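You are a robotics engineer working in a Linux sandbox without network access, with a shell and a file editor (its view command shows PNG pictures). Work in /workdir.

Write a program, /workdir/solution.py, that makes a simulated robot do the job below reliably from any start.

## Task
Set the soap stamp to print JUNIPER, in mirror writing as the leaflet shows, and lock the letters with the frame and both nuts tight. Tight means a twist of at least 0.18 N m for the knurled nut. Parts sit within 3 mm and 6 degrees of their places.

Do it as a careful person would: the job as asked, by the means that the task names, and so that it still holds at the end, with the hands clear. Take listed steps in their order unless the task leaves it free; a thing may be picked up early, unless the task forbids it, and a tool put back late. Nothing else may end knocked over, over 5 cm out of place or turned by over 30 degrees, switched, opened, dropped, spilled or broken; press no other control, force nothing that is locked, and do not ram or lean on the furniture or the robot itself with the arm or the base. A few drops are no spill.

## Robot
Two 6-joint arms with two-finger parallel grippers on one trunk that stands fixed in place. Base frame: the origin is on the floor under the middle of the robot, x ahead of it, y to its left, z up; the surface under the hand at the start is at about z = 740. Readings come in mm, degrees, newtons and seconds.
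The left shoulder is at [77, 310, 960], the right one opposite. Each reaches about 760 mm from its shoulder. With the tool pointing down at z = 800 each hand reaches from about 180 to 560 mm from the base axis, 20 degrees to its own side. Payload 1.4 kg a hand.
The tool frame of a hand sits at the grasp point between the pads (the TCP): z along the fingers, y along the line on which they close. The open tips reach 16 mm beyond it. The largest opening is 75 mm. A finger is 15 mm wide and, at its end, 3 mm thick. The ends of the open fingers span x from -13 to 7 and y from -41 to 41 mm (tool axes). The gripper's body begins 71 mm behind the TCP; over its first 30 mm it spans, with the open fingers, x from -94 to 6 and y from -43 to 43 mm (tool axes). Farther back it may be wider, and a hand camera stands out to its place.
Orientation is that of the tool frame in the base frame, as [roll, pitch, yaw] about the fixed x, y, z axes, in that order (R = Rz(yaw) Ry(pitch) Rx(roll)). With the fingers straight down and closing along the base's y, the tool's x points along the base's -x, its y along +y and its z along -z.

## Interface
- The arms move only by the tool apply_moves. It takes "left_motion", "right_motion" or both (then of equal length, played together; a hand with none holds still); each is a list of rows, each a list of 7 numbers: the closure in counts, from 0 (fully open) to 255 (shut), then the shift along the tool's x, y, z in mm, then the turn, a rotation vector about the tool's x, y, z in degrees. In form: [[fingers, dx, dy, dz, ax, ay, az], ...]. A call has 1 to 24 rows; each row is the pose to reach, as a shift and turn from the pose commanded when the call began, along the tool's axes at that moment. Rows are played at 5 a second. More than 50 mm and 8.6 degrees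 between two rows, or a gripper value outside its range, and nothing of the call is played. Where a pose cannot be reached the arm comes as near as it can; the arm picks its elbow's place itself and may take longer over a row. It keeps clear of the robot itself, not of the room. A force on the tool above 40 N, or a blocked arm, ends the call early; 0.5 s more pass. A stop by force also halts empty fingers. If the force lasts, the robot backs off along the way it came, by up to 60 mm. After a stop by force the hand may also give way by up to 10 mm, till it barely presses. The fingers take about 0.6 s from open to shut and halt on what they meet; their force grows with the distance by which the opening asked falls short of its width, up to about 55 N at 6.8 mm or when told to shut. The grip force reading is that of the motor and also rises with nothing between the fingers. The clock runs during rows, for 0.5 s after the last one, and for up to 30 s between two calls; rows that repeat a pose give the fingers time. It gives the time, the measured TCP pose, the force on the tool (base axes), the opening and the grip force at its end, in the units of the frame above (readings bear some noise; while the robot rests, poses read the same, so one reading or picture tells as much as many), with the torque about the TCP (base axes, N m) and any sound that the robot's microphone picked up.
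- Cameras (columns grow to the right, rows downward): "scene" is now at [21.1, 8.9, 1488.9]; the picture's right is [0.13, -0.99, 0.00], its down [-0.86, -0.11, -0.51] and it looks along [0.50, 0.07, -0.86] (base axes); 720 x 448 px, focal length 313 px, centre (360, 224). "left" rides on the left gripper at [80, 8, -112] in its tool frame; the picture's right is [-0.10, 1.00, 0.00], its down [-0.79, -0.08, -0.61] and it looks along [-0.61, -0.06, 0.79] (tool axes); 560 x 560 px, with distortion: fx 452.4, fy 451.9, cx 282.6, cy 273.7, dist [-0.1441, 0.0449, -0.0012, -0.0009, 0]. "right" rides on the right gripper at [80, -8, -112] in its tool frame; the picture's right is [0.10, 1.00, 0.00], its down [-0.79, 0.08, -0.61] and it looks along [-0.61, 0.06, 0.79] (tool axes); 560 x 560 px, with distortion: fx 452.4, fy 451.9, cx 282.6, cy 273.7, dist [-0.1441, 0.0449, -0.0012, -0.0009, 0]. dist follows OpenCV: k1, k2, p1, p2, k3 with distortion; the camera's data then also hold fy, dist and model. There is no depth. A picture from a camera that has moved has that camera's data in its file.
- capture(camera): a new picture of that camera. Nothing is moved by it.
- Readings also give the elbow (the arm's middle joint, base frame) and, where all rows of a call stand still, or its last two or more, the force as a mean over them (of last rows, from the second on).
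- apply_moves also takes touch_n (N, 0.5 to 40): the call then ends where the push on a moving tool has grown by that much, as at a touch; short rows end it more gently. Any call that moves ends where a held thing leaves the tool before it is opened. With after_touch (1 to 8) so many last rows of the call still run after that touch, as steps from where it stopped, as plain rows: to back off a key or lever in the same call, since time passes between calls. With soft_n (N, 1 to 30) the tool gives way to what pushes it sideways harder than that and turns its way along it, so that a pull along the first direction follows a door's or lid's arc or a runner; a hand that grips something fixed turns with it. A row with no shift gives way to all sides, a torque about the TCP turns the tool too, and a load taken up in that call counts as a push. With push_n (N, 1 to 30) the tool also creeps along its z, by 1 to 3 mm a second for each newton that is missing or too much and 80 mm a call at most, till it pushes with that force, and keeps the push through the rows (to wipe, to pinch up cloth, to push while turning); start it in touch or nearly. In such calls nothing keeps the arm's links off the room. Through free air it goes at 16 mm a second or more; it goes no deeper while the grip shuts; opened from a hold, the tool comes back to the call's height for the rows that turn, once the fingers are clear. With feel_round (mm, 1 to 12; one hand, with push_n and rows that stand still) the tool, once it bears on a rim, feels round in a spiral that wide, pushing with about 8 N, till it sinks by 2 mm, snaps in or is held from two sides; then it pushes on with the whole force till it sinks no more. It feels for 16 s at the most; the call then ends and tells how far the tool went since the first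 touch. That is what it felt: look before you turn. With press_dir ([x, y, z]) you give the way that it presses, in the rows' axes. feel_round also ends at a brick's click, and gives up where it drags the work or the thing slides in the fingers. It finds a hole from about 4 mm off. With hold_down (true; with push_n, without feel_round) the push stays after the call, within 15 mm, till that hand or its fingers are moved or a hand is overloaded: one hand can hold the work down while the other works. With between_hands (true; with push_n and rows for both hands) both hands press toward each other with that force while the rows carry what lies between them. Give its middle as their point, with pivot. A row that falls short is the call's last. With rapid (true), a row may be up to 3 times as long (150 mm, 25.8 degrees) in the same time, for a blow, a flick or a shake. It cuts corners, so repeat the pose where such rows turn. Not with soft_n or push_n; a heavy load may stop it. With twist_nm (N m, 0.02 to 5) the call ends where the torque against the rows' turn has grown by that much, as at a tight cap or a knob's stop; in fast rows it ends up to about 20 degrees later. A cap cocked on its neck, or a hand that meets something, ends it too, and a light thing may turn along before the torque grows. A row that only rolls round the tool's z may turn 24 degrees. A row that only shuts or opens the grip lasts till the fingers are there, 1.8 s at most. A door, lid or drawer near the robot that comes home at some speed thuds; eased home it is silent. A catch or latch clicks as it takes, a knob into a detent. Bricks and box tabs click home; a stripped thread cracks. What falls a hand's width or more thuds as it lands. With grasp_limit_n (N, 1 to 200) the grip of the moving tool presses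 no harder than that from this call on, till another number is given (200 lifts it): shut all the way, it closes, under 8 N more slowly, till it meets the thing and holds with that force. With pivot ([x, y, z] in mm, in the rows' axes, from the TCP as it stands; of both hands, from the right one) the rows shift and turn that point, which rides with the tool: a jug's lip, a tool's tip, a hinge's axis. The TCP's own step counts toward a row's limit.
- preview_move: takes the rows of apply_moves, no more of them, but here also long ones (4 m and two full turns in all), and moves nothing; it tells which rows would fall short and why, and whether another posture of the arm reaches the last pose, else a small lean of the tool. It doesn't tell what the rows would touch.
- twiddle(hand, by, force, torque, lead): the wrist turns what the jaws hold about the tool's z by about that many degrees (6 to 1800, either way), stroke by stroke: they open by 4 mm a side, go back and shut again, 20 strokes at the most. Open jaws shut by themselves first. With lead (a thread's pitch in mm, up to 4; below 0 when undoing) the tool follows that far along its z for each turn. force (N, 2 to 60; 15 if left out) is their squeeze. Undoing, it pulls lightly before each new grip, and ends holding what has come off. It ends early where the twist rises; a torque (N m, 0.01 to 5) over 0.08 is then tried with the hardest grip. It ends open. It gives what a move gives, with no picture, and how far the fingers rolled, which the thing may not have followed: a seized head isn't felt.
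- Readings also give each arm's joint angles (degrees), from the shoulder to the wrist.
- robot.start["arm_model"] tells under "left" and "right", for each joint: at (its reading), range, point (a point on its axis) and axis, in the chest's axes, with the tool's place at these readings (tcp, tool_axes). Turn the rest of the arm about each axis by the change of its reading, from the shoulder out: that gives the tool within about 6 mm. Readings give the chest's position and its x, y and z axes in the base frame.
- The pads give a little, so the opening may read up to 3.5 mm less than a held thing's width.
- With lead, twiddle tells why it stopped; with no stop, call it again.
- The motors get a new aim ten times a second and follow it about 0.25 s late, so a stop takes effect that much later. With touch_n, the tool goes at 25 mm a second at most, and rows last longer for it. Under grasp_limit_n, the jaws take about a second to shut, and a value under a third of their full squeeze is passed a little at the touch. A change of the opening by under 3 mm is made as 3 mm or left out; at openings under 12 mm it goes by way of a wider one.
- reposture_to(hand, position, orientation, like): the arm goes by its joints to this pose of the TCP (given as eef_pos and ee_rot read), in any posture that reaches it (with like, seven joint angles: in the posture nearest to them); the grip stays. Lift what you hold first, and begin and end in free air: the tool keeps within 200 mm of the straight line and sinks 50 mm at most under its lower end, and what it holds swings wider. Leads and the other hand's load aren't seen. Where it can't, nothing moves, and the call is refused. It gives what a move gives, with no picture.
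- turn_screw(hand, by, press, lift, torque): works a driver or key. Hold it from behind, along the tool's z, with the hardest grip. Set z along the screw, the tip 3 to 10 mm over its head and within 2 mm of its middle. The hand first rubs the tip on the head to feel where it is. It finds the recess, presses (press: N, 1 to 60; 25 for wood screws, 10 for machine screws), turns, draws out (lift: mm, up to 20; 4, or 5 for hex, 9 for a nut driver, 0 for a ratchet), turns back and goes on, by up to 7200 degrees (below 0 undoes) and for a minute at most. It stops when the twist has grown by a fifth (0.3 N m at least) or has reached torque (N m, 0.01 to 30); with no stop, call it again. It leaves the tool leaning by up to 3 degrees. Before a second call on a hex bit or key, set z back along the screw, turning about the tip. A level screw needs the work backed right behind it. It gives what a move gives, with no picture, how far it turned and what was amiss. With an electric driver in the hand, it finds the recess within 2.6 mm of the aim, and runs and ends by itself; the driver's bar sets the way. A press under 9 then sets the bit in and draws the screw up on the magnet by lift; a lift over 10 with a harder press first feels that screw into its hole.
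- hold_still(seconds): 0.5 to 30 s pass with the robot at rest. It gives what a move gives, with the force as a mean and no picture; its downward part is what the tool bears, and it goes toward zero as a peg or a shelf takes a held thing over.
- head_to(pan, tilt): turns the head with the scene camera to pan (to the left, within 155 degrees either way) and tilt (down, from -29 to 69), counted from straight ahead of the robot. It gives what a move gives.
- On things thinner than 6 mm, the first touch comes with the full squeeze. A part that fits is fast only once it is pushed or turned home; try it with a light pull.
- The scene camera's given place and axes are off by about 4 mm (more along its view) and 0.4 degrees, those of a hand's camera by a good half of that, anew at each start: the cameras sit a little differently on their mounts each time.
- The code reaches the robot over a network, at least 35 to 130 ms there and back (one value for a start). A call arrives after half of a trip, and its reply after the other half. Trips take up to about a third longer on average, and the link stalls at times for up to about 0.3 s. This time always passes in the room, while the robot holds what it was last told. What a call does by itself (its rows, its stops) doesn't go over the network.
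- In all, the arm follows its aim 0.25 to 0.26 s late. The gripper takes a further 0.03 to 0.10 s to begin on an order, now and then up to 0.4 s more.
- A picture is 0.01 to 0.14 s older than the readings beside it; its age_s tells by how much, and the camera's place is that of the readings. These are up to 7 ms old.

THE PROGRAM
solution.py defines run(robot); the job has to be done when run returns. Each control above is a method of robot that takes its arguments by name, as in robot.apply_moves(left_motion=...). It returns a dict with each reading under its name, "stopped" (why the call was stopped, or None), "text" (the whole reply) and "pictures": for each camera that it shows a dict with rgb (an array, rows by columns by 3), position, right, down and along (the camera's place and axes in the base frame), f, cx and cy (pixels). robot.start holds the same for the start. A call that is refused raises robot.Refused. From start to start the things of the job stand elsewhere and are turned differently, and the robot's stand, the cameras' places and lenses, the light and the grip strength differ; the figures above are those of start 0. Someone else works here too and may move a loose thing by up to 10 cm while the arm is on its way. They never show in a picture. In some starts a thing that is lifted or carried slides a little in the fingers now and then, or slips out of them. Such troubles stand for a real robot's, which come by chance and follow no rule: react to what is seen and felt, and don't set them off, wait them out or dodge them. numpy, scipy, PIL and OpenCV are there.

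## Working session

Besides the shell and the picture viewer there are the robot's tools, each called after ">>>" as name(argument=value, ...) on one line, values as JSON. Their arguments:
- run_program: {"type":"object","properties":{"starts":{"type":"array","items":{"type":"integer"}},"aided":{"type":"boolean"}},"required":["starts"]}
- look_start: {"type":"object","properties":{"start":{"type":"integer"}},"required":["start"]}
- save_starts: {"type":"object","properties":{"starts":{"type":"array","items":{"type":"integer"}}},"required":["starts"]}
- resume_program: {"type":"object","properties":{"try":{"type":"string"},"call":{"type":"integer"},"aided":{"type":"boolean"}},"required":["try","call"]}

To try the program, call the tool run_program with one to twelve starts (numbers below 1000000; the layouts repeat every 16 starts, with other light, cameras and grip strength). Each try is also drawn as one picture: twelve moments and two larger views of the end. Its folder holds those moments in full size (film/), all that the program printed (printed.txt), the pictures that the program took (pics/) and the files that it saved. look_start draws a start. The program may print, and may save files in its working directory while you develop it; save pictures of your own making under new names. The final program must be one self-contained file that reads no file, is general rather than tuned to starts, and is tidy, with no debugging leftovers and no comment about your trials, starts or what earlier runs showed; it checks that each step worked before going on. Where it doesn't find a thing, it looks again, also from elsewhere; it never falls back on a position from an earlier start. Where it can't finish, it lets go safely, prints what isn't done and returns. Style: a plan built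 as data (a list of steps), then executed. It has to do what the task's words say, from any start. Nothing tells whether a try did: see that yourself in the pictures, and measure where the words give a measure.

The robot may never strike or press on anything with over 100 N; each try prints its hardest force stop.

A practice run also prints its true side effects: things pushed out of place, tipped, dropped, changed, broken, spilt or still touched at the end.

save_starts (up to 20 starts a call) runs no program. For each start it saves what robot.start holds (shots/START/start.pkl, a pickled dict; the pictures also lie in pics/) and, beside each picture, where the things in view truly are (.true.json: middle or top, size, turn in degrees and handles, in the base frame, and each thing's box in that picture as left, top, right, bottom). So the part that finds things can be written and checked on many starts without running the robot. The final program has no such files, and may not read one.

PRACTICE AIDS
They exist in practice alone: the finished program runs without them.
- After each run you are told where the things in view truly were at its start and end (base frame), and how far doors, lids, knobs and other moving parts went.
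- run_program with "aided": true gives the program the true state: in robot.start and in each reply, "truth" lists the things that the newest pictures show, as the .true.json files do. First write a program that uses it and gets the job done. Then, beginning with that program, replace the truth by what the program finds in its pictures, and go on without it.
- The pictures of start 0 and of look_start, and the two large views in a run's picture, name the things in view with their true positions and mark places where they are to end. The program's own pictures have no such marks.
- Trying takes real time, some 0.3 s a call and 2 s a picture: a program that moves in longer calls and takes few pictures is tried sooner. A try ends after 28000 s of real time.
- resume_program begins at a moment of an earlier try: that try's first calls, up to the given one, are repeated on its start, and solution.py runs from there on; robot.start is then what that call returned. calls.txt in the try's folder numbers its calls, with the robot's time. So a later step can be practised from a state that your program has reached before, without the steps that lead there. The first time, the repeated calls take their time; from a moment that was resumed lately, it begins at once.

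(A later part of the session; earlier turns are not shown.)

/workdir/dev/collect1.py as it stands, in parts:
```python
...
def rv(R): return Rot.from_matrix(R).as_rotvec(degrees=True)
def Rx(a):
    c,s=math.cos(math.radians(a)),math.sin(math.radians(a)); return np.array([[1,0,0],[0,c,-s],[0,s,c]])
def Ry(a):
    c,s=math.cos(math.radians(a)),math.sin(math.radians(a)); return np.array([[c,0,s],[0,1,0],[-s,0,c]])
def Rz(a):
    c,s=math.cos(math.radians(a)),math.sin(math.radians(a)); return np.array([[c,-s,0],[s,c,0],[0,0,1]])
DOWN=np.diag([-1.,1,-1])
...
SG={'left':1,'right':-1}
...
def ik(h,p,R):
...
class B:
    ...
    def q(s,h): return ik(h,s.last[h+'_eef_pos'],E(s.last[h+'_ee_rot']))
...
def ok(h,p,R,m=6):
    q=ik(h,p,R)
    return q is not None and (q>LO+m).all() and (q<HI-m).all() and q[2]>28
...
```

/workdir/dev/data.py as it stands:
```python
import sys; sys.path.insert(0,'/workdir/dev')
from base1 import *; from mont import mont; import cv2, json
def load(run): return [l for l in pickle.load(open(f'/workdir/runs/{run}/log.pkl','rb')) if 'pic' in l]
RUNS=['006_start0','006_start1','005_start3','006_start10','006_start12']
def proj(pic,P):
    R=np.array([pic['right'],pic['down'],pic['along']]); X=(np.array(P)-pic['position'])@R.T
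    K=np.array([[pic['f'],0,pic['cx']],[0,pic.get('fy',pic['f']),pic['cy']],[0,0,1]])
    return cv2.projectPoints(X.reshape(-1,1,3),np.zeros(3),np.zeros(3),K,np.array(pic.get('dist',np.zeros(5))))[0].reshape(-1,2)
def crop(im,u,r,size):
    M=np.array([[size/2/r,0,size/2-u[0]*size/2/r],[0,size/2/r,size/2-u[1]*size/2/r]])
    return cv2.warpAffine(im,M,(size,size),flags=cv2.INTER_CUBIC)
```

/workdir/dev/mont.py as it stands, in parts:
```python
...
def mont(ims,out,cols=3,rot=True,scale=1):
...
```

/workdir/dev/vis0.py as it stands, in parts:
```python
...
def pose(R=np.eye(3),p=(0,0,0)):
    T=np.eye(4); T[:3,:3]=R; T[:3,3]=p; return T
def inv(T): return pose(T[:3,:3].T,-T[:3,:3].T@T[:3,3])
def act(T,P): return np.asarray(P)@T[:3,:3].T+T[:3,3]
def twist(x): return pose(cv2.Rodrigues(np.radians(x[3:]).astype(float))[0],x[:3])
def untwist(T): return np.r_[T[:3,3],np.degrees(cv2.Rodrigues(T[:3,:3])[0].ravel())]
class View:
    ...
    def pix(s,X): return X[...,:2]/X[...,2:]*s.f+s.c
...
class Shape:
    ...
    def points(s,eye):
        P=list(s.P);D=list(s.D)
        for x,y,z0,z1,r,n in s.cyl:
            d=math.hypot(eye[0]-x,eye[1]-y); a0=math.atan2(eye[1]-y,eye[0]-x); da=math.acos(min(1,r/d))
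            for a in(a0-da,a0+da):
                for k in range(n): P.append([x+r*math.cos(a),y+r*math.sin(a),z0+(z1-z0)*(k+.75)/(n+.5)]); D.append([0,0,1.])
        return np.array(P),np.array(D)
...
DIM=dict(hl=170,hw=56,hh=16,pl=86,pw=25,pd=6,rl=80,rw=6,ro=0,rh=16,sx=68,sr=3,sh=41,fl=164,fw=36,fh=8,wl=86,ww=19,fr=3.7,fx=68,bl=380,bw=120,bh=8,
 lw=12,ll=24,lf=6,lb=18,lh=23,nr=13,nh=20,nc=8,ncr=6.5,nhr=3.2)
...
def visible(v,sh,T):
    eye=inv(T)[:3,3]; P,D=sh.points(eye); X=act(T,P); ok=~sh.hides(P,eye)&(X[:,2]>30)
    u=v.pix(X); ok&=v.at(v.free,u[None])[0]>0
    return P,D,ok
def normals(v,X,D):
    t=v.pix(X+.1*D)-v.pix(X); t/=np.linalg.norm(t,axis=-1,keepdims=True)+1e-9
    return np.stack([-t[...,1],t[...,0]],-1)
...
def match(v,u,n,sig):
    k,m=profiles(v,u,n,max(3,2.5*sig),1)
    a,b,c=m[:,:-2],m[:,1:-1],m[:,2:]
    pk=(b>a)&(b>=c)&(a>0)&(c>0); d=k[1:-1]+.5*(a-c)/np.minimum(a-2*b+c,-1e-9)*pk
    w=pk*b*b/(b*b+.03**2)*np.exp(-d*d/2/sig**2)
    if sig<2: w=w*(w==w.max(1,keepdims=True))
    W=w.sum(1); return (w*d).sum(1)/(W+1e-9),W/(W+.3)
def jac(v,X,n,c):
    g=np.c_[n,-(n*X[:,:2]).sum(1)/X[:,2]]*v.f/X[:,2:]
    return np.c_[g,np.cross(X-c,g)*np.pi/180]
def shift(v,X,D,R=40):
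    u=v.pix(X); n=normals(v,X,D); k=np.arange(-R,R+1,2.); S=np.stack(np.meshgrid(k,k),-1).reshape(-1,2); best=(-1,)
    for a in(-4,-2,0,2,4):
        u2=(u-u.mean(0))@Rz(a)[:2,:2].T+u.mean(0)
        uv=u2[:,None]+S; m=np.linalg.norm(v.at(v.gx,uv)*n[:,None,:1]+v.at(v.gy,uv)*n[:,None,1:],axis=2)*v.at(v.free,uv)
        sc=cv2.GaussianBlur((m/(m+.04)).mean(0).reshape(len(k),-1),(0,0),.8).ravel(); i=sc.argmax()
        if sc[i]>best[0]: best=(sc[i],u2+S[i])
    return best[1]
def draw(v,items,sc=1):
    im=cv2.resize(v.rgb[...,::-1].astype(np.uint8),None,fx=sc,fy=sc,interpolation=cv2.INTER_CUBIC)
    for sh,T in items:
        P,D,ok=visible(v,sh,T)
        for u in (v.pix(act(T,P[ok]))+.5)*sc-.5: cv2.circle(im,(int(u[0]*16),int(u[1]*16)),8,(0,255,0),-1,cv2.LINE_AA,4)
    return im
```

View /workdir/tmp/m.png

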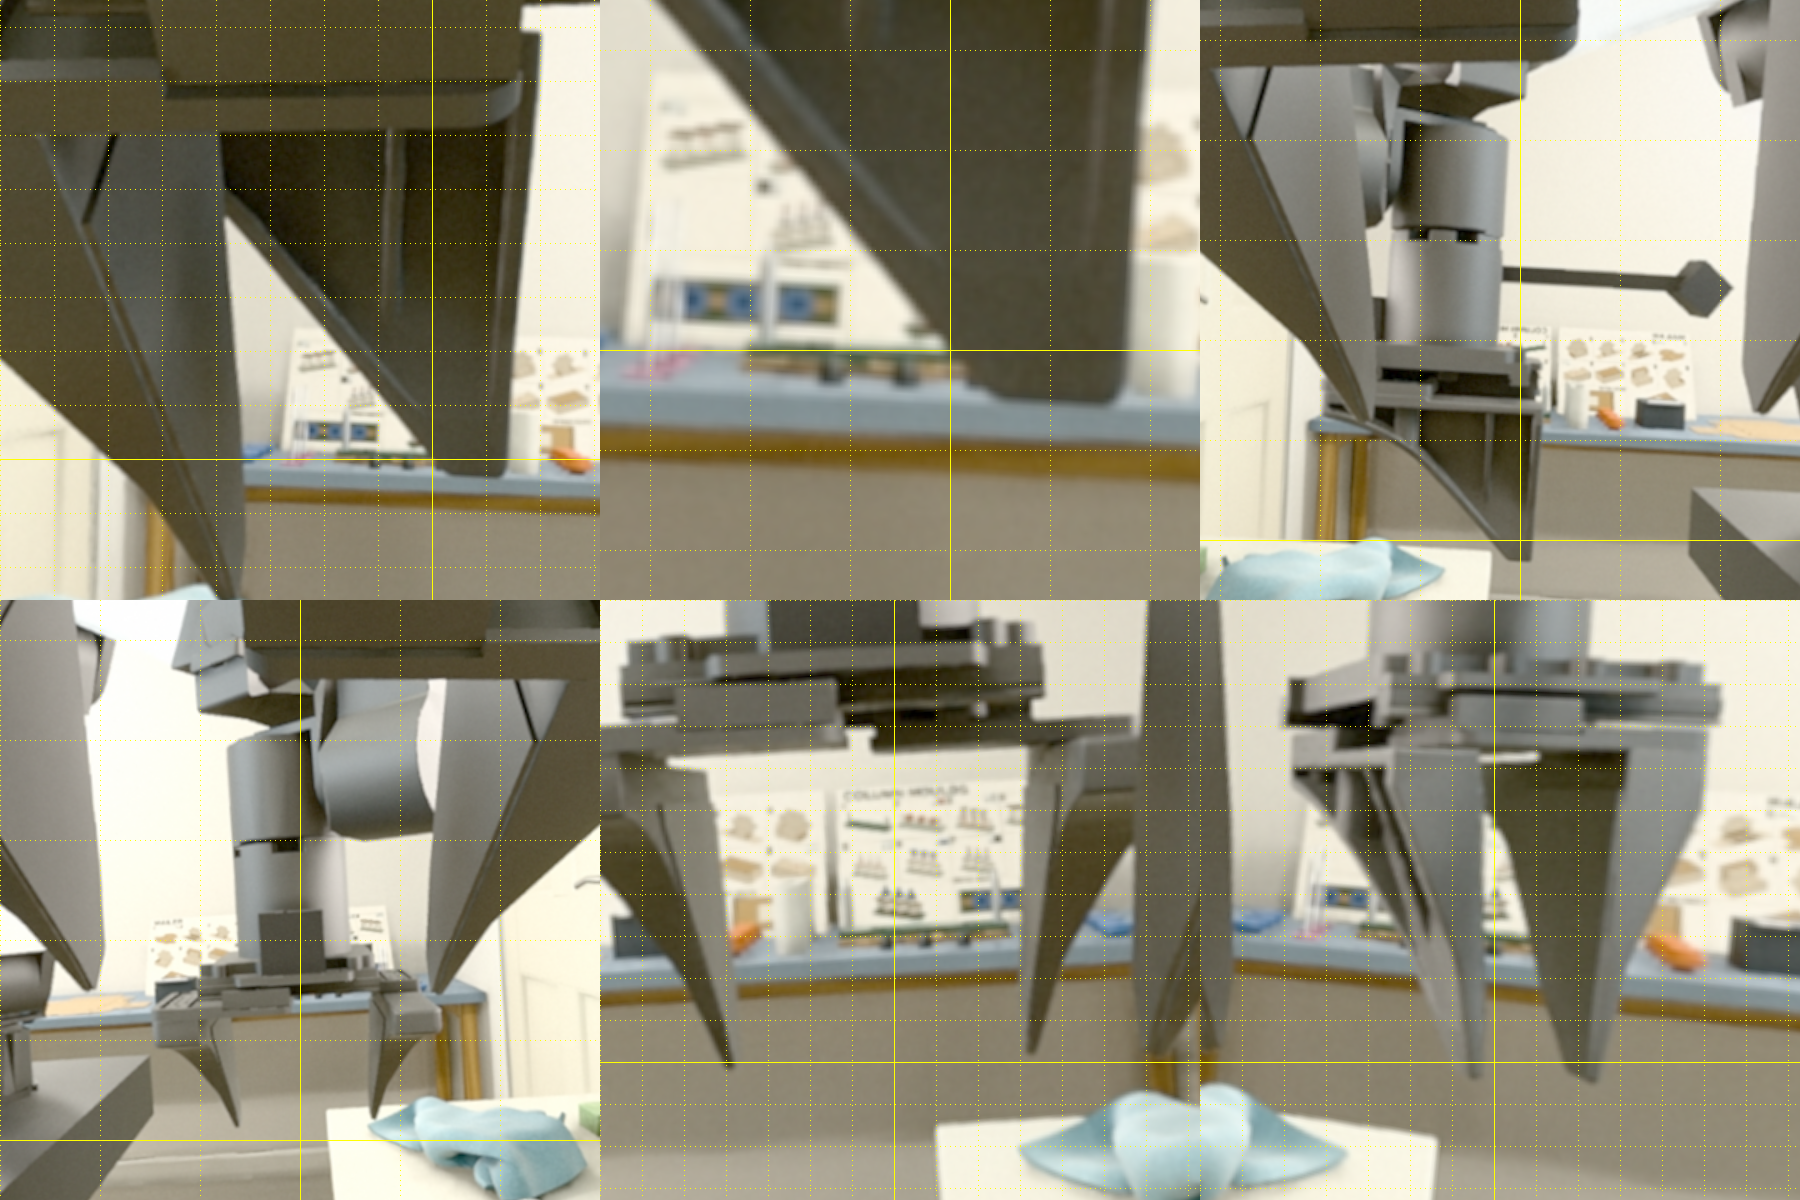

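```bash
cd /workdir; cat >> dev/vis0.py <<'EOF'
MOUNT={'left':twist(np.array([79.5,8,-112.1,-28.44,-31.35,91.78])),'right':twist(np.array([79.5,-8,-112.3,-30.55,-27.69,81.11]))}
FING=[(16,-5,7,2.5),(-5,-22,7,7.5),(-42,-55,7,25),(-58,-94,7,28)]
def mask_fingers(v,cam,w,grow=10):
    T=inv(MOUNT[cam]); m=np.zeros_like(v.free)
    def fill(P): cv2.fillConvexPoly(m,cv2.convexHull(v.pix(act(T,P)).round().astype(np.int32)),1)
    for s in(-1,1):
        for A in zip(FING,FING[1:]):
            fill([[x,s*(w/2+y),z] for z,x0,x1,t in A for x in(x0,x1) for y in(0,t)])
    fill([[x,y,z] for x in(-94,8) for y in(-w/2-32,w/2+32) for z in(-56,-120)])
    fill([[x,y,z] for x in(-94,8) for y in(-46,46) for z in(-62,-120)])
    v.free&=1-cv2.dilate(m,np.ones((2*grow+1,)*2,np.uint8))
def mkview(l):
    v=View(l['pic']); v.hand=l['cam']
    if v.hand!='scene': mask_fingers(v,v.hand,l['rep'][v.hand+'_width'])
    return v
EOF
cat > dev/calib.py <<'EOF'
from vis0 import *
import scipy.sparse as sp
MK=dict(holder=holder,frame=frame,board=board,letter=letter,nut=nut)
views=[];objs=[]
d=dict(DIM); SH={k:f(d) for k,f in MK.items()}
for run in RUNS:
    L=load(run); T={}
    for l in L:
        for t in l['truth']+l.get('truth0',[]): T[(t['name'],round(t['centre'][1]/20) if 'nut' in t['name'] else 0)]=t
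    O=[]
    for t in T.values():
        k=[k for k in MK if k in t['name'] and 'sign' not in t['name']]
        if k and t['tilt']==0:
            T0=pose(Rz(t['yaw']),[*t['centre'][:2],t['foot_top_z'][0]])
            O.append(dict(k=k[0],T=T0,T0=T0,name=t['name'],run=run,i=len(objs)+len(O)))
    objs+=O
    for i,l in enumerate(L):
        if l['cam']=='scene' or l['tag'] in('park','shut'): continue
        v=mkview(l); v.run=run; v.i=i; v.O=O; v.tag=l['tag']
        X=[];Dd=[]
        for o in O:
            To=inv(v.T)@o['T']; P,D,ok=visible(v,SH[o['k']],To); X.append(act(To,P[ok])); Dd.append(D[ok]@To[:3,:3].T)
        X=np.vstack(X);Dd=np.vstack(Dd)
        if len(X)<200: continue
        u=shift(v,X[::2],Dd[::2]); a=X[::2]/np.linalg.norm(X[::2],axis=1)[:,None]; b=np.c_[(u-v.c)/v.f,np.ones(len(u))]; b/=np.linalg.norm(b,axis=1)[:,None]
        M=pose(Rot.align_vectors(b,a)[0].as_matrix())
        for sig in[6,6,4,4,3,2,2,1.5,1.5,1,1]:
            Y=act(M,X); n=normals(v,Y,Dd@M[:3,:3].T); r,w=match(v,v.pix(Y),n,sig); J=jac(v,Y,n,0)
            M=twist(np.linalg.solve(J.T@(J*w[:,None])+np.eye(6)*.3*sig**2,J.T@(w*r)))@M
        v.W=v.T@inv(M); v.q=w.mean()
        del v.ch; v.rgb=v.rgb.astype(np.uint8)
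        if v.q>.2: views.append(v)
print(len(views),np.sort([v.q for v in views]).round(2))
keys=list(DIM); fixed=dict(hl=.01,fl=.01,bl=.01,bw=.01)
N=6*len(views)+6*len(objs)+len(keys); oo=6*len(views); od=oo+6*len(objs)
for it,sig in enumerate([3,3,2.5,2,2,1.5,1.5,1.2,1,1,1,1,1,1]):
    SH={k:f(d) for k,f in MK.items()}; SD={k:{} for k in MK}
    for j,key in enumerate(keys):
        for k,f in MK.items():
            s2=f({**d,key:d[key]+.01})
            if np.abs(np.array(s2.P)-SH[k].P).max()>0: SD[k][j]=s2
    H=np.zeros((N,N));g=np.zeros(N);e=[]
    for a,v in enumerate(views):
        v.H=np.zeros((6,6)); ws=[]
        for o in v.O:
            To=inv(v.W)@o['T']; P,D,ok=visible(v,SH[o['k']],To)
            if ok.sum()<10: continue
            X=act(To,P[ok]); n=normals(v,X,D[ok]@To[:3,:3].T); r,w=match(v,v.pix(X),n,sig); J=jac(v,X,n,0)
            go=J[:,:3]@To[:3,:3]; Jo=np.c_[go,np.cross(P[ok],go)*np.pi/180]
            eye=inv(To)[:3,3]; Jd=[(go*(s2.points(eye)[0][ok]-P[ok])).sum(1)/.01 for s2 in SD[o['k']].values()]
            idx=np.r_[6*a+np.arange(6),oo+6*o['i']+np.arange(6),od+np.array(list(SD[o['k']]))]
            v.H+=J.T@(J*w[:,None]); ws.append(w)
            J=np.c_[J,Jo,np.array(Jd).T]; H[np.ix_(idx,idx)]+=J.T@(J*w[:,None]); g[idx]+=J.T@(w*r); e.append([(w*r*r).sum(),w.sum(),len(w)])
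        H[6*a:6*a+6,6*a:6*a+6]+=np.eye(6)*.1; v.q=np.concatenate(ws).mean()
    for o in objs:
        i=oo+6*o['i']+np.arange(6); w=1/np.array([.3,.3,.05,.02,.02,.3])**2*4; H[i,i]+=w; g[i]-=w*untwist(inv(o['T0'])@o['T'])
    for j,k in enumerate(keys):
        w=1/fixed.get(k,2)**2; H[od+j,od+j]+=w; g[od+j]-=w*(d[k]-DIM[k])
    x=np.linalg.solve(H,g)
    for a,v in enumerate(views): v.W=v.W@inv(twist(x[6*a:6*a+6]))
    for o in objs: o['T']=o['T']@twist(x[oo+6*o['i']:][:6])
    for j,k in enumerate(keys): d[k]+=x[od+j]
    e=np.sum(e,0); print(it,np.sqrt(e[0]/e[1]),e[1]/e[2])
print({k:round(float(x),2) for k,x in d.items()})
pickle.dump(dict(d=d,objs=objs,views=[dict(run=v.run,i=v.i,hand=v.hand,T=v.T,W=v.W,H=v.H,q=v.q,tag=v.tag) for v in views]),open('/workdir/tmp/calib.pkl','wb'))
mont([draw(v,[(SH[o['k']],inv(v.W)@o['T']) for o in v.O],1.5)[:680] for v in [v for v in views if v.tag=='holder'][2:10:2]],'/workdir/tmp/m.png',2)
EOF
cd dev; time python3 calib.py
```

```text
145 [0.31 0.36 0.39 0.39 0.4  0.42 0.43 0.43 0.43 0.45 0.45 0.46 0.46 0.47 0.47 0.47 0.47 0.47 0.47 0.47 0.47 0.48 0.48 0.48 0.48 0.49 0.49 0.49 0.49 0.5  0.5  0.5  0.51
 0.51 0.52 0.52 0.52 0.52 0.53 0.53 0.53 0.53 0.53 0.53 0.53 0.53 0.53 0.53 0.53 0.53 0.54 0.54 0.54 0.54 0.54 0.54 0.54 0.54 0.54 0.54 0.55 0.55 0.55 0.55 0.55 0.55
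 0.56 0.56 0.56 0.56 0.56 0.56 0.56 0.56 0.56 0.56 0.56 0.56 0.57 0.57 0.57 0.57 0.57 0.57 0.57 0.57 0.57 0.57 0.57 0.57 0.57 0.58 0.58 0.58 0.58 0.58 0.58 0.58 0.58
 0.59 0.59 0.59 0.59 0.59 0.59 0.59 0.59 0.59 0.59 0.59 0.59 0.59 0.59 0.59 0.59 0.6  0.6  0.6  0.6  0.6  0.6  0.6  0.6  0.61 0.61 0.61 0.61 0.61 0.61 0.61 0.61 0.62
 0.62 0.62 0.62 0.62 0.63 0.63 0.63 0.63 0.63 0.63 0.63 0.64 0.64]
0 1.0807025860109534 0.75022882858966
1 0.9279174461732603 0.7573546780452938
2 0.8260471507513599 0.7407873197099635
3 0.7471467219563436 0.7215652623857248
4 0.7155142939451479 0.7232597174651298
5 0.706063543904825 0.6883688630492738
6 0.6707361963071524 0.6896609663121822
7 0.591827872938141 0.6726494472280674
8 0.5458443176772478 0.6586101253286177
9 0.539910460606006 0.6587124898813795
10 0.5378045394299195 0.6586907108073515
11 0.5368346623477219 0.6588502622369864
12 0.5360712328116696 0.6589112681827534
13 0.5357431446761401 0.6590607862828896
{'hl': 169.99, 'hw': 55.87, 'hh': 17.67, 'pl': 87.12, 'pw': 25.12, 'pd': 4.57, 'rl': 80.07, 'rw': 5.88, 'ro': 0.49, 'rh': 18.14, 'sx': 67.92, 'sr': 2.0, 'sh': 40.11, 'fl': 164.0, 'fw': 36.03, 'fh': 7.08, 'wl': 88.17, 'ww': 20.45, 'fr': 3.66, 'fx': 68.08, 'bl': 380.01, 'bw': 119.95, 'bh': 6.62, 'lw': 11.83, 'll': 23.9, 'lf': 5.0, 'lb': 17.87, 'lh': 20.99, 'nr': 12.57, 'nh': 18.98, 'nc': 7.6, 'ncr': 6.98, 'nhr': 3.25}
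real	0m58.458s
user	1m0.663s
sys	0m3.627s
```

View /workdir/tmp/m.png

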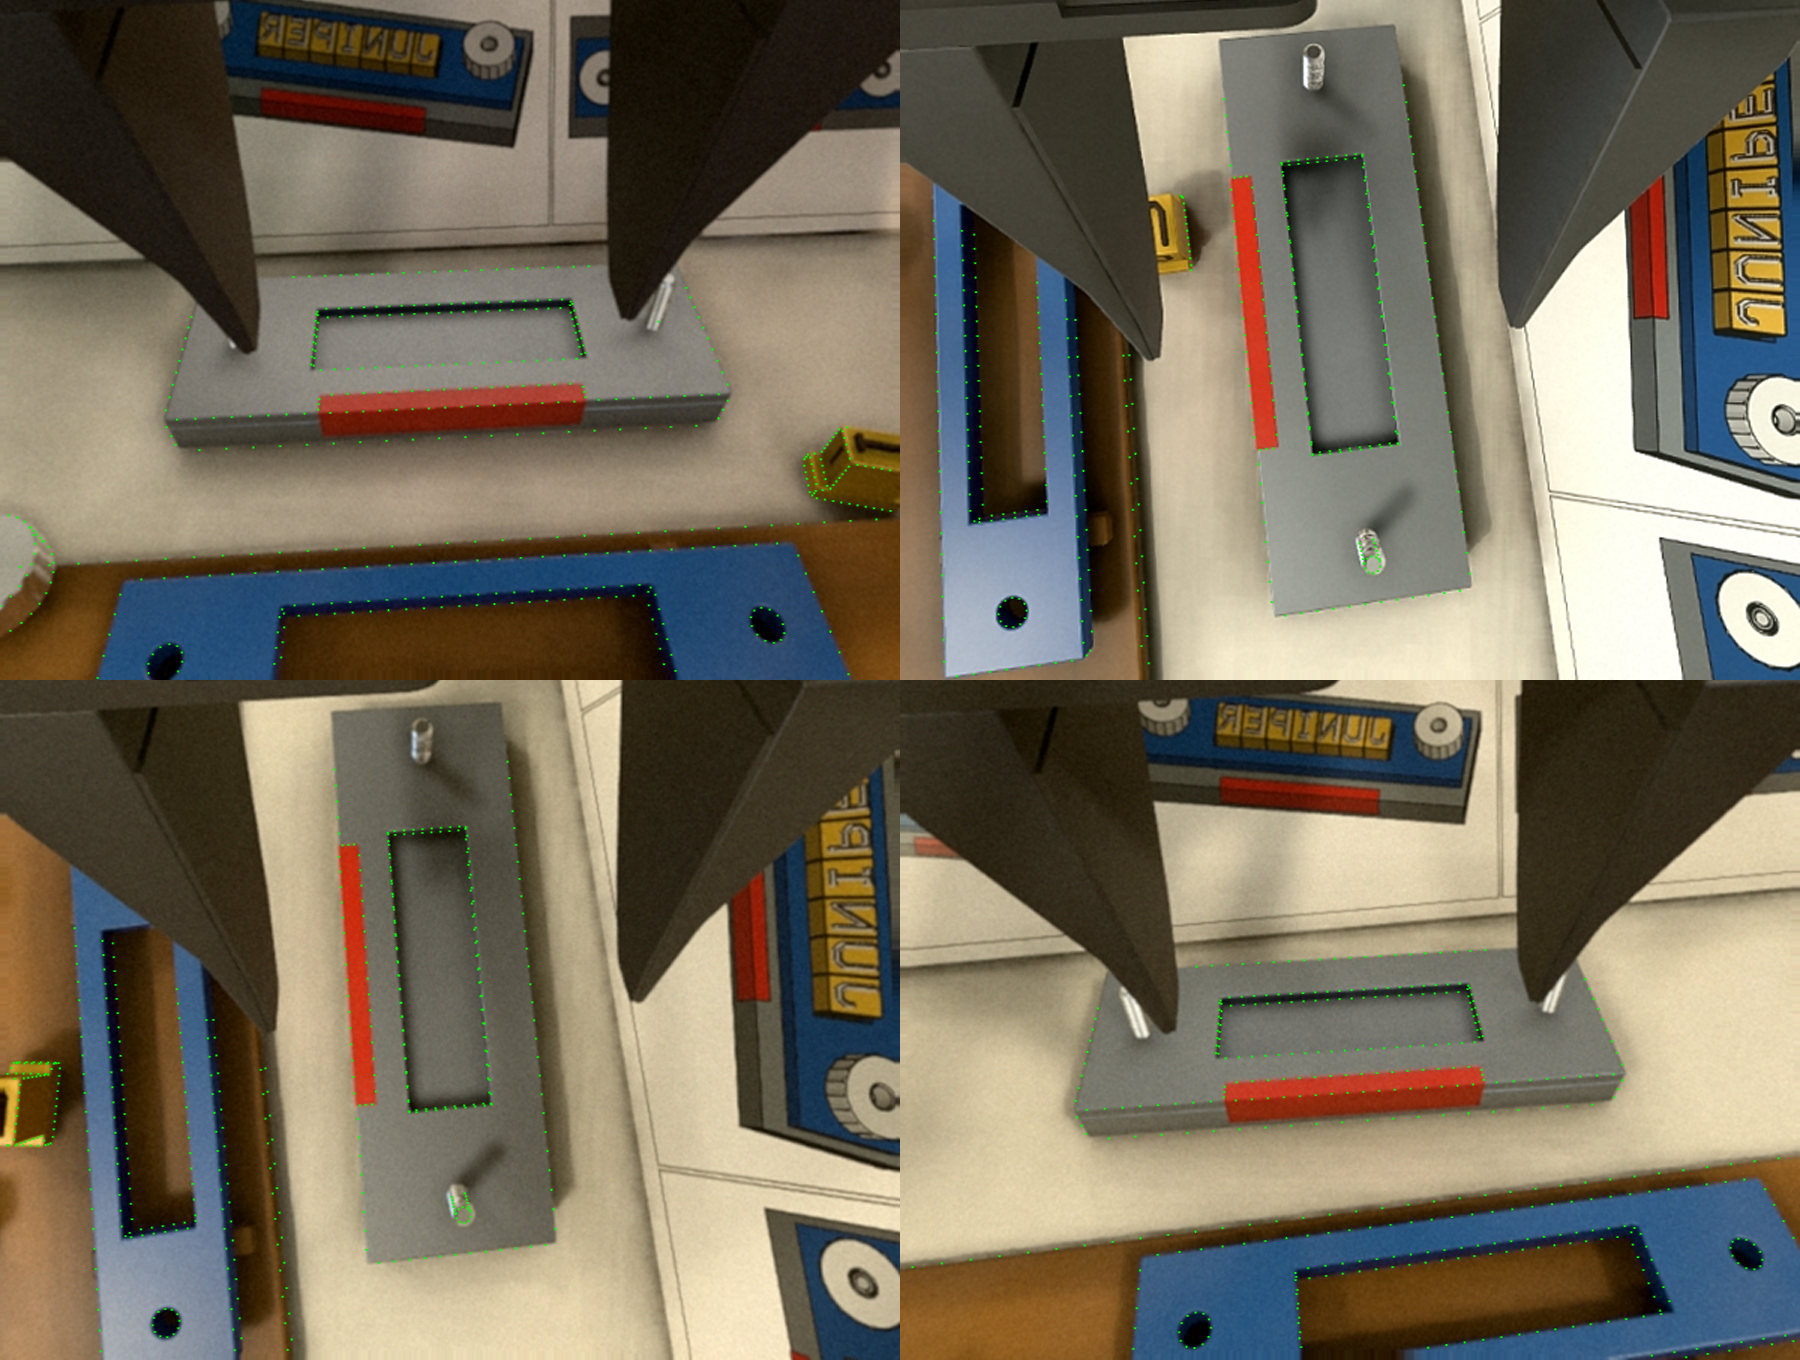

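```bash
cd /workdir/dev; python3 - <<'EOF'
import re
s=open('vis0.py').read()
s=s.replace("""    fill([[x,y,z] for x in(-94,8) for y in(-w/2-32,w/2+32) for z in(-56,-120)])
    fill([[x,y,z] for x in(-94,8) for y in(-46,46) for z in(-62,-120)])
""","    m[428:]=1\n")
s=re.sub(r"DIM=dict\(.*?nhr=3.2\)","DIM=dict(hl=170,hw=56,hh=18.6,pl=87,pw=25,pd=5,rl=80,rw=6,ro=.5,rh=19,sx=68,sr=2.6,sh=41,fl=164,fw=36,fh=8,wl=88,ww=20.4,fr=3.7,fx=68,bl=380,bw=120,bh=8,lw=12,ll=24,lf=6,lb=18,lh=22,nr=12.7,nh=20,nc=8,ncr=6.5,nhr=3.2)",s,flags=re.S)
open('vis0.py','w').write(s)
s=open('calib.py').read()
s=s.replace("bw=.01)","bw=.01,bh=.001,nh=.001,fh=.001)")
open('calib.py','w').write(s)
EOF
python3 calib.py | tail -2
cat > err.py <<'EOF'
from vis0 import *
C=pickle.load(open('/workdir/tmp/calib.pkl','rb'))
for run in RUNS[:2]:
  for h in SG:
    print(run,h)
    for v in C['views']:
        if v['run']==run and v['hand']==h:
            Tr=v['T']@inv(MOUNT[h]); Tt=v['W']@inv(MOUNT[h]); q=ik(h,Tr[:3,3],Tr[:3,:3])
            sd=np.sqrt(np.diag(np.linalg.inv(v['H']+np.eye(6)*1e-3)))
            if sd[3:].max()<.15: print(v['i'],q.round(0),'dp',(Tt[:3,3]-Tr[:3,3]).round(1),'dr',rv(Tt[:3,:3]@Tr[:3,:3].T).round(1),'tool',untwist(inv(Tr)@Tt).round(1),'%.2f %.2f'%(sd[3:].max(),v['q']))
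EOF
python3 err.py
```

```text
13 0.5683023114518572 0.6586793891101663
{'hl': 170.0, 'hw': 56.25, 'hh': 19.05, 'pl': 87.15, 'pw': 25.15, 'pd': 4.58, 'rl': 80.16, 'rw': 6.07, 'ro': 0.31, 'rh': 19.46, 'sx': 68.0, 'sr': 2.05, 'sh': 41.4, 'fl': 164.0, 'fw': 35.94, 'fh': 8.0, 'wl': 88.43, 'ww': 20.63, 'fr': 3.67, 'fx': 68.15, 'bl': 380.01, 'bw': 119.93, 'bh': 8.0, 'lw': 11.77, 'll': 23.88, 'lf': 5.59, 'lb': 17.9, 'lh': 21.56, 'nr': 12.56, 'nh': 20.0, 'nc': 8.42, 'ncr': 6.41, 'nhr': 3.25}
006_start0 left
2 [34. 37. 79. 79. 87. 14.] dp [ 3.8 -1.7 -5.4] dr [-0.1  0.5  1.7] tool [-5.4 -0.3  4.1  0.7  0.5 -1.6] 0.13 0.66
3 [ 35.  36.  80.  65.  90. -54.] dp [-2.2 -0.6 -5.8] dr [-0.5  1.2  1.6] tool [-0.6 -2.2  5.8  1.2 -0.5 -1.6] 0.07 0.66
4 [16. 28. 99. 51. 70. 96.] dp [ 2.5  3.2 -4.4] dr [-0.4  1.1  1.1] tool [-4.9 -1.9  2.9 -0.6  0.6 -1.4] 0.11 0.65
5 [ 25.  40.  77.  62.  90. -19.] dp [ 1.7 -1.8 -4.2] dr [-0.7  0.8  1.6] tool [-2.4 -0.   4.3  1.   0.1 -1.6] 0.06 0.64
8 [31. 56. 52. 63. 95. 31.] dp [ 5.3  1.7 -4.7] dr [-0.3  1.   1.5] tool [-4.5  1.7  5.6  0.1  1.  -1.5] 0.08 0.67
9 [ 26.  62.  44.  63.  68. -61.] dp [-3.1 -3.2 -3.7] dr [-0.5  1.5  1. ] tool [-1.4 -3.1  4.7  0.9 -0.4 -1.6] 0.07 0.68
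10 [ 36.  49.  73.  53.  81. -54.] dp [-2.5 -0.1 -5.8] dr [-0.2  1.5  1.4] tool [ 0.9 -2.4  5.8  1.2 -0.2 -1.6] 0.04 0.63
11 [ 18.  13. 127.  32.  90.   5.] dp [ 2.6 -2.6 -3.8] dr [-1.1  0.6  1.1] tool [-2.5 -1.9  4.2  1.   0.4 -1.2] 0.09 0.61
17 [ 21.  22. 111.  40.  95.  37.] dp [ 5.   1.9 -3.2] dr [-0.6  0.6  1.4] tool [-4.9  0.5  3.9  0.2  0.8 -1.5] 0.08 0.65
18 [17. 45. 85. 63. 84. 24.] dp [ 4.9 -1.  -4.2] dr [-0.4  0.3  1.5] tool [-5.6 -1.7  2.9  0.7  0.4 -1.3] 0.09 0.67
19 [20. 39. 86. 47. 90.  6.] dp [ 3.6 -0.2 -4.1] dr [-0.9  1.1  1.4] tool [-3.   0.7  4.5  1.   0.8 -1.6] 0.11 0.68
20 [ 16.  31. 108.  19.  72. -36.] dp [ 0.1 -4.6 -2.5] dr [-0.7  1.3  0.7] tool [-2.2 -2.5  4.   0.9  0.1 -1.3] 0.03 0.64
21 [ 43.  24. 113.  36. 105.  66.] dp [ 5.8  4.5 -5.1] dr [-0.2  0.8  1.3] tool [-5.3  1.8  6.9 -0.6  0.8 -1.2] 0.04 0.64
22 [ 44.  34. 101.  45.  91. -46.] dp [-1.3  0.4 -5.7] dr [-0.3  1.2  1.7] tool [ 0.3 -1.3  5.7  1.2 -0.3 -1.7] 0.11 0.67
23 [31. 32. 99. 47. 90. -7.] dp [ 0.9 -2.3 -4.9] dr [-0.3  0.9  1.1] tool [-1.9 -1.3  4.9  0.7  0.5 -1.1] 0.09 0.62
24 [ 35.  32. 102.  46.  90. -54.] dp [-2.4  0.1 -5.2] dr [-0.3  0.9  1.7] tool [ 0.2 -2.4  5.2  0.9 -0.3 -1.7] 0.07 0.66
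006_start0 right
28 [ 43.  49.  57.  75.  90. -46.] dp [-2.2  3.3 -1.3] dr [-0.2 -2.8 -3.3] tool [-3.3  2.2  1.4  2.8  0.1  3.3] 0.06 0.68
29 [ 27.  34.  91.  50.  71. 107.] dp [-0.   0.6 -2.7] dr [-1.4 -1.2 -2.7] tool [-0.3  0.1  2.7 -1.7 -1.6  2.3] 0.09 0.66
30 [ 34.  52.  56.  71.  89. -10.] dp [-0.6  3.  -1.9] dr [-0.5 -2.9 -3.4] tool [-1.7  2.5  2.   2.5 -1.7  3.3] 0.06 0.69
31 [ 43.  63.  45.  66.  83. -46.] dp [-2.   2.2 -1.8] dr [-0.4 -2.3 -3.5] tool [-1.8  2.   2.1  2.9  0.4  3.1] 0.04 0.67
32 [ 38.  24. 111.  33. 101.  39.] dp [-0.4  3.9 -0.3] dr [ 0.3 -2.8 -3.1] tool [ 0.5  3.9  0.1  0.5 -2.8  3.1] 0.06 0.66
33 [ 40.  36.  94.  49.  90. -49.] dp [-1.   2.1 -0.8] dr [-0.1 -3.1 -3.4] tool [-2.1  1.1  0.8  3.1  0.1  3.4] 0.09 0.69
34 [ 31.  42.  82.  44. 102.  42.] dp [-0.   3.6  0.7] dr [ 0.1 -2.7 -3.1] tool [ 0.6  3.5 -0.9  0.2 -2.6  3.2] 0.08 0.71
35 [ 30.  45.  80.  40. 104.  42.] dp [0.4 3.3 1.2] dr [ 0.3 -2.6 -3. ] tool [ 0.   3.3 -1.3  0.2 -2.5  3.2] 0.11 0.71
36 [ 25.  24. 111.  34.  98.  29.] dp [0.8 2.1 0.4] dr [-0.  -2.8 -3.2] tool [-0.7  2.1 -0.3  0.6 -2.7  3.2] 0.10 0.68
37 [ 23.  26. 111.  29.  80. -32.] dp [-1.3  2.1  1.4] dr [-0.3 -1.9 -3.3] tool [-1.4  2.2 -1.   2.7 -0.8  2.6] 0.04 0.66
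006_start1 left
2 [ 31.  46.  61.  73.  90. -58.] dp [-1.2 -1.3  1.4] dr [ 0.4  0.7 -0.8] tool [-1.3 -1.2 -1.4  0.7  0.4  0.8] 0.06 0.68
3 [14. 39. 82. 59. 71. 94.] dp [0.6 1.5 0.3] dr [ 0.3 -0.5 -1. ] tool [-1.5 -0.3 -0.8  0.1 -0.4  1.1] 0.11 0.67
4 [ 23.  53.  54.  72.  89. -22.] dp [ 1.4 -2.4  2. ] dr [-0.   0.2 -0.8] tool [-2.7 -0.7 -1.9  0.2  0.1  0.8] 0.07 0.70
6 [ 12.  76.  31.  69.  65. 104.] dp [ 0.9  1.9 -1.8] dr [ 0.6 -0.4 -0.9] tool [-2.5 -0.9  0.8 -0.  -0.6  1. ] 0.14 0.70
7 [ 19.  49.  82.  41.  66. 110.] dp [ 1.7  5.1 -1.3] dr [ 0.5 -0.4 -0.7] tool [-5.2 -1.7 -1.   0.1 -0.5  0.7] 0.12 0.69
8 [ 32.  59.  52.  63.  81. -56.] dp [-0.6 -0.2  0.7] dr [ 0.5  0.4 -0.9] tool [-0.4 -0.6 -0.7  0.5  0.5  0.8] 0.04 0.67
9 [ 29.  57.  58.  55. 104.  52.] dp [ 0.7 -1.3  0.3] dr [ 0.6  0.3 -1.3] tool [-0.2 -1.4 -0.3 -0.3  0.   1.5] 0.07 0.69
10 [26. 57. 58. 48. 99. 27.] dp [ 0.6 -1.7  1.4] dr [ 0.7  0.1 -1.3] tool [-0.9 -1.7 -1.1 -0.2  0.1  1.4] 0.07 0.69
12 [ 15.  15. 133.  11.  90.  -0.] dp [-1.3 -2.5  1.7] dr [ 0.2 -0.3 -1.3] tool [-0.1 -2.8 -1.8  0.2 -0.2  1.3] 0.08 0.65
13 [ 14.  55.  56.  62.  88. -23.] dp [ 0.4 -4.   2.8] dr [ 0.   0.3 -1.2] tool [-3.1 -2.9 -2.5  0.3  0.2  1.2] 0.10 0.64
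15 [32. 34. 98. 44. 94. 35.] dp [1.8 0.4 0.7] dr [ 0.7 -0.1 -0.9] tool [-1.9  0.4 -0.5 -0.6 -0.1  1. ] 0.07 0.66
16 [ 35.  30. 110.  24.  98.  25.] dp [0.4 0.5 0.5] dr [ 0.7 -0.1 -0.8] tool [-0.5  0.5 -0.3 -0.4  0.   1. ] 0.06 0.62
19 [ 34.  38.  88.  46. 103.  57.] dp [1.8 1.  1.2] dr [ 0.6 -0.1 -1.1] tool [-2.3  0.1 -0.6 -0.2 -0.4  1.2] 0.05 0.67
20 [ 39.  60.  55.  73.  99. -46.] dp [ 0.7 -1.5 -0.4] dr [ 0.4  0.3 -0.6] tool [-1.6  0.5  0.1  0.1  0.5  0.7] 0.10 0.68
21 [26. 36. 91. 47. 90. -1.] dp [-0.2 -2.2  1.2] dr [ 0.3  0.  -1.3] tool [-1.  -2.1 -1.1 -0.1  0.2  1.3] 0.06 0.66
22 [ 31.  39.  89.  50.  89. -59.] dp [-1.6 -0.5  1.5] dr [ 0.6  0.4 -0.8] tool [-0.5 -1.6 -1.5  0.4  0.6  0.8] 0.07 0.71
006_start1 right
26 [ 41.  54.  48.  78.  89. -48.] dp [ 6.3 -8.3 -2.3] dr [-2.3  1.8 -0.9] tool [ 8.3 -6.5  2.2 -1.8  2.3  0.9] 0.10 0.67
27 [ 24.  44.  74.  58.  71. 105.] dp [-2.  -6.2 -5.9] dr [-1.9  2.9 -0.5] tool [-7.3 -3.   3.8  2.8 -1.3  1.5] 0.10 0.66
28 [ 33.  57.  46.  76.  89. -11.] dp [  3.6 -10.4  -2.2] dr [-1.7  2.1 -0.9] tool [  4.7 -10.    2.1  -0.2   2.7   1. ] 0.08 0.68
29 [22. 41. 83. 47. 98. 39.] dp [-1.5 -7.4 -4. ] dr [-1.3  2.2 -0.7] tool [ 0.  -7.4  4.1  2.   1.7  0.3] 0.12 0.66
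31 [29. 40. 85. 45. 92.  8.] dp [ 1.  -9.2 -3.5] dr [-1.8  2.2 -0.6] tool [ 2.9 -8.9  3.2  1.   2.7  0.4] 0.08 0.67
32 [29. 60. 52. 71. 90.  5.] dp [ 3.2 -7.9 -1.1] dr [-1.6  1.6 -0.6] tool [ 0.2 -8.6  1.2  0.8  2.2  0.6] 0.10 0.67
33 [35. 60. 46. 76. 90.  6.] dp [  3.8 -10.8  -1.7] dr [-2.2  1.7 -0.8] tool [  1.8 -11.3   1.9   1.    2.6   0.9] 0.07 0.65
34 [ 35.  43.  84.  46.  78. -53.] dp [  4.9 -10.   -4.1] dr [-2.4  2.3 -0.9] tool [10.7 -5.1  1.5 -2.   2.4  1.5] 0.06 0.70
```

```bash
cd /workdir/dev; cat > err.py <<'EOF'
from vis0 import *
C=pickle.load(open('/workdir/tmp/calib.pkl','rb'))
def chain(h,q):
    s=SG[h]; P=[];A=[]
    p=np.array([60,300*s,960.]); P.append(p);A.append([0,0,-s]); R=Rz(-s*q[0]); p=p+R@[20,0,0]; P.append(p);A.append(R[:,1])
    R=R@Ry(q[1]); p=p+R@[0,0,264]; P.append(p);A.append(R[:,1])
    R=R@Ry(q[2]-90); p=p+R@[245,0,60]; P.append(p);A.append(R[:,1])
    R=R@Ry(q[3]-90); p=p+R@[0,0,-74]; P.append(p);A.append(s*R[:,0])
    R=R@Rx(s*(q[4]-90)); P.append(p);A.append(s*R[:,2]); R=R@Rz(s*q[5])@DOWN
    return np.array(P),np.array(A,float),p+R@[44,0,166.3],R
def design(h,Tc):
    Tr=Tc@inv(MOUNT[h]); q=ik(h,Tr[:3,3],Tr[:3,:3]); P,A,p,R=chain(h,q); c=Tc[:3,3]; Rc=Tc[:3,:3]
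    rot=lambda a,o: np.r_[Rc.T@np.cross(a,c-o)*np.pi/180,Rc.T@a]
    tr=lambda a: np.r_[Rc.T@a,0,0,0]
    J=np.array([rot(a,o) for a,o in zip(A,P)]).T
    ms=[(1,1.3,(P[1]+P[2])/2),(2,.9,(P[2]+P[3])/2),(3,.45,(P[3]+P[4])/2),(4,.35,P[4]),(5,.7,p+R@[-40,0,-90])]
    tau=np.array([sum(A[j]@np.cross(x-P[j],[0,0,-9.81e-3*m]) for k,m,x in ms if k>=j) for j in range(6)])
    G=dict(off=(J,1.5),sag=((J*tau)[:,1:5],1),mt=(np.array([tr(a) for a in Rc.T]).T,2),mr=(np.array([rot(a,c) for a in Rc.T]).T,.25),
      bt=(np.array([tr(a) for a in np.eye(3)]).T,3),br=(np.array([rot(a,P[0]) for a in np.eye(3)[:2]]).T,.5),tr=(np.array([rot(a,p) for a in R.T]).T,2),
      wr=(np.array([rot(a,p) for a in np.eye(3)]).T,2),sgn=((J*np.tanh(tau/.05))[:,3:5],.2),
      gain=(J*(q-[25,40,85,50,90,0])/57,1))
    return G,J,Tr
def fit(run,h,use,verbose=False):
    V=[v for v in C['views'] if v['run']==run and v['hand']==h and v['q']>.55]
    rows=[]
    for v in V:
        G,J,Tr=design(h,v['T']); A=np.hstack([G[k][0] for k in use]); sd=np.concatenate([[G[k][1]]*G[k][0].shape[1] for k in use])
        y=untwist(inv(v['T'])@v['W']); S=np.linalg.inv(v['H']/4+np.eye(6)*1e-4)+J@J.T*.05**2+np.diag([.2,.2,.2,0,0,0])**2
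        rows.append((A,y,np.linalg.inv(S),v,Tr))
    H=np.diag(1/sd**2)+sum(A.T@W@A for A,y,W,*_ in rows); x=np.linalg.solve(H,sum(A.T@W@y for A,y,W,*_ in rows))
    chi=sum((y-A@x)@W@(y-A@x) for A,y,W,*_ in rows)
    res=[untwist(MOUNT[h]@twist(y-A@x)@inv(MOUNT[h])) for A,y,W,v,Tr in rows if np.sqrt(np.diag(np.linalg.inv(v['H']+np.eye(6)*1e-3)))[3:].max()<.12]
    return x,chi+(x/sd)@(x/sd)+np.linalg.slogdet(H*np.outer(sd,sd))[1],res
if __name__=='__main__':
  for use in [['off','mt','mr'],['off','sag','mt','mr'],['off','sag','mt','mr','bt'],['off','sag','mt','mr','bt','br'],['off','sag','mt','mr','tr'],['off','sag','mt','mr','wr'],['off','sag','mt','mr','gain'],['off','sag','mt','mr','sgn'],['off','sag','mt','mr','bt','br','tr','gain','sgn'],['mt','mr','bt','wr']]:
    F=[fit(r,h,use) for r in RUNS for h in SG]
    print(use,round(sum(f[1] for f in F)),np.sqrt(np.mean(np.vstack([f[2] for f in F])**2,0)))
    if use in(['off','sag','mt','mr'],):
        for f in F: print(f[0])
EOF
python3 err.py
```

```text
['off', 'mt', 'mr'] 6145 [1.44 1.85 1.31 0.33 0.26 0.19]
['off', 'sag', 'mt', 'mr'] 5244 [1.11 1.72 1.21 0.31 0.23 0.2 ]
[-0.71 -0.23  0.47  0.76 -0.8   0.75  0.05 -0.19  0.95 -0.9  -1.26 -0.07  6.86 -0.09 -0.03  0.01]
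[ 0.84 -1.99 -1.22 -2.65  1.85  3.8   0.06  0.76  0.62  0.99  0.35 -0.84  1.11 -0.21 -0.33 -0.14]
[ 0.1  -0.01  1.46  0.03  0.42 -0.86  0.04 -0.35  0.62 -1.12 -1.16  3.47 -1.05 -0.22 -0.34 -0.18]
[-0.51  4.41 -1.3   2.67  0.61  0.11 -0.12 -0.39  1.2  -0.24 -3.38  3.68 -5.95 -0.01 -0.15  0.04]
[-0.45  1.92  0.62  2.35 -0.51 -2.57 -0.04 -0.69  1.13 -1.99  2.61  1.39  2.22  0.01 -0.18 -0.16]
[ 0.58 -0.62 -0.43 -0.35  1.8  -1.17  0.01  0.14  0.9  -0.63  0.13 -1.92 -0.25  0.29  0.24  0.14]
[-1.47  1.26 -2.18  2.63 -1.04 -2.94 -0.01  0.03  1.69 -0.46 -0.73 -3.19 -4.43  0.17  0.02  0.15]
[ 1.57 -1.03  0.94 -2.81  1.84 -3.18  0.03  0.17  0.54  1.36  0.18  1.22  0.68 -0.27  0.13 -0.02]
[ 0.94 -0.85  1.31 -0.7   1.49 -1.72  0.08 -0.22  1.01  0.17  2.1  -1.11 -0.46 -0.17 -0.07 -0.09]
[-0.27  2.42 -1.42  2.35  2.56 -0.54 -0.09 -0.08  0.67  1.35 -0.79  0.1  -3.75  0.01  0.41  0.34]
['off', 'sag', 'mt', 'mr', 'bt'] 3505 [0.84 1.32 1.08 0.26 0.18 0.2 ]
['off', 'sag', 'mt', 'mr', 'bt', 'br'] 3084 [0.77 1.29 0.95 0.23 0.14 0.17]
['off', 'sag', 'mt', 'mr', 'tr'] 5310 [1.11 1.72 1.21 0.31 0.23 0.2 ]
['off', 'sag', 'mt', 'mr', 'wr'] 4767 [1.04 1.71 1.21 0.27 0.18 0.17]
['off', 'sag', 'mt', 'mr', 'gain'] 4400 [0.98 1.4  1.18 0.29 0.21 0.2 ]
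['off', 'sag', 'mt', 'mr', 'sgn'] 5095 [1.03 1.67 1.22 0.3  0.23 0.2 ]
['off', 'sag', 'mt', 'mr', 'bt', 'br', 'tr', 'gain', 'sgn'] 3077 [0.74 1.2  0.96 0.21 0.13 0.15]
['mt', 'mr', 'bt', 'wr'] 7682 [1.27 1.87 1.5  0.37 0.31 0.21]
```

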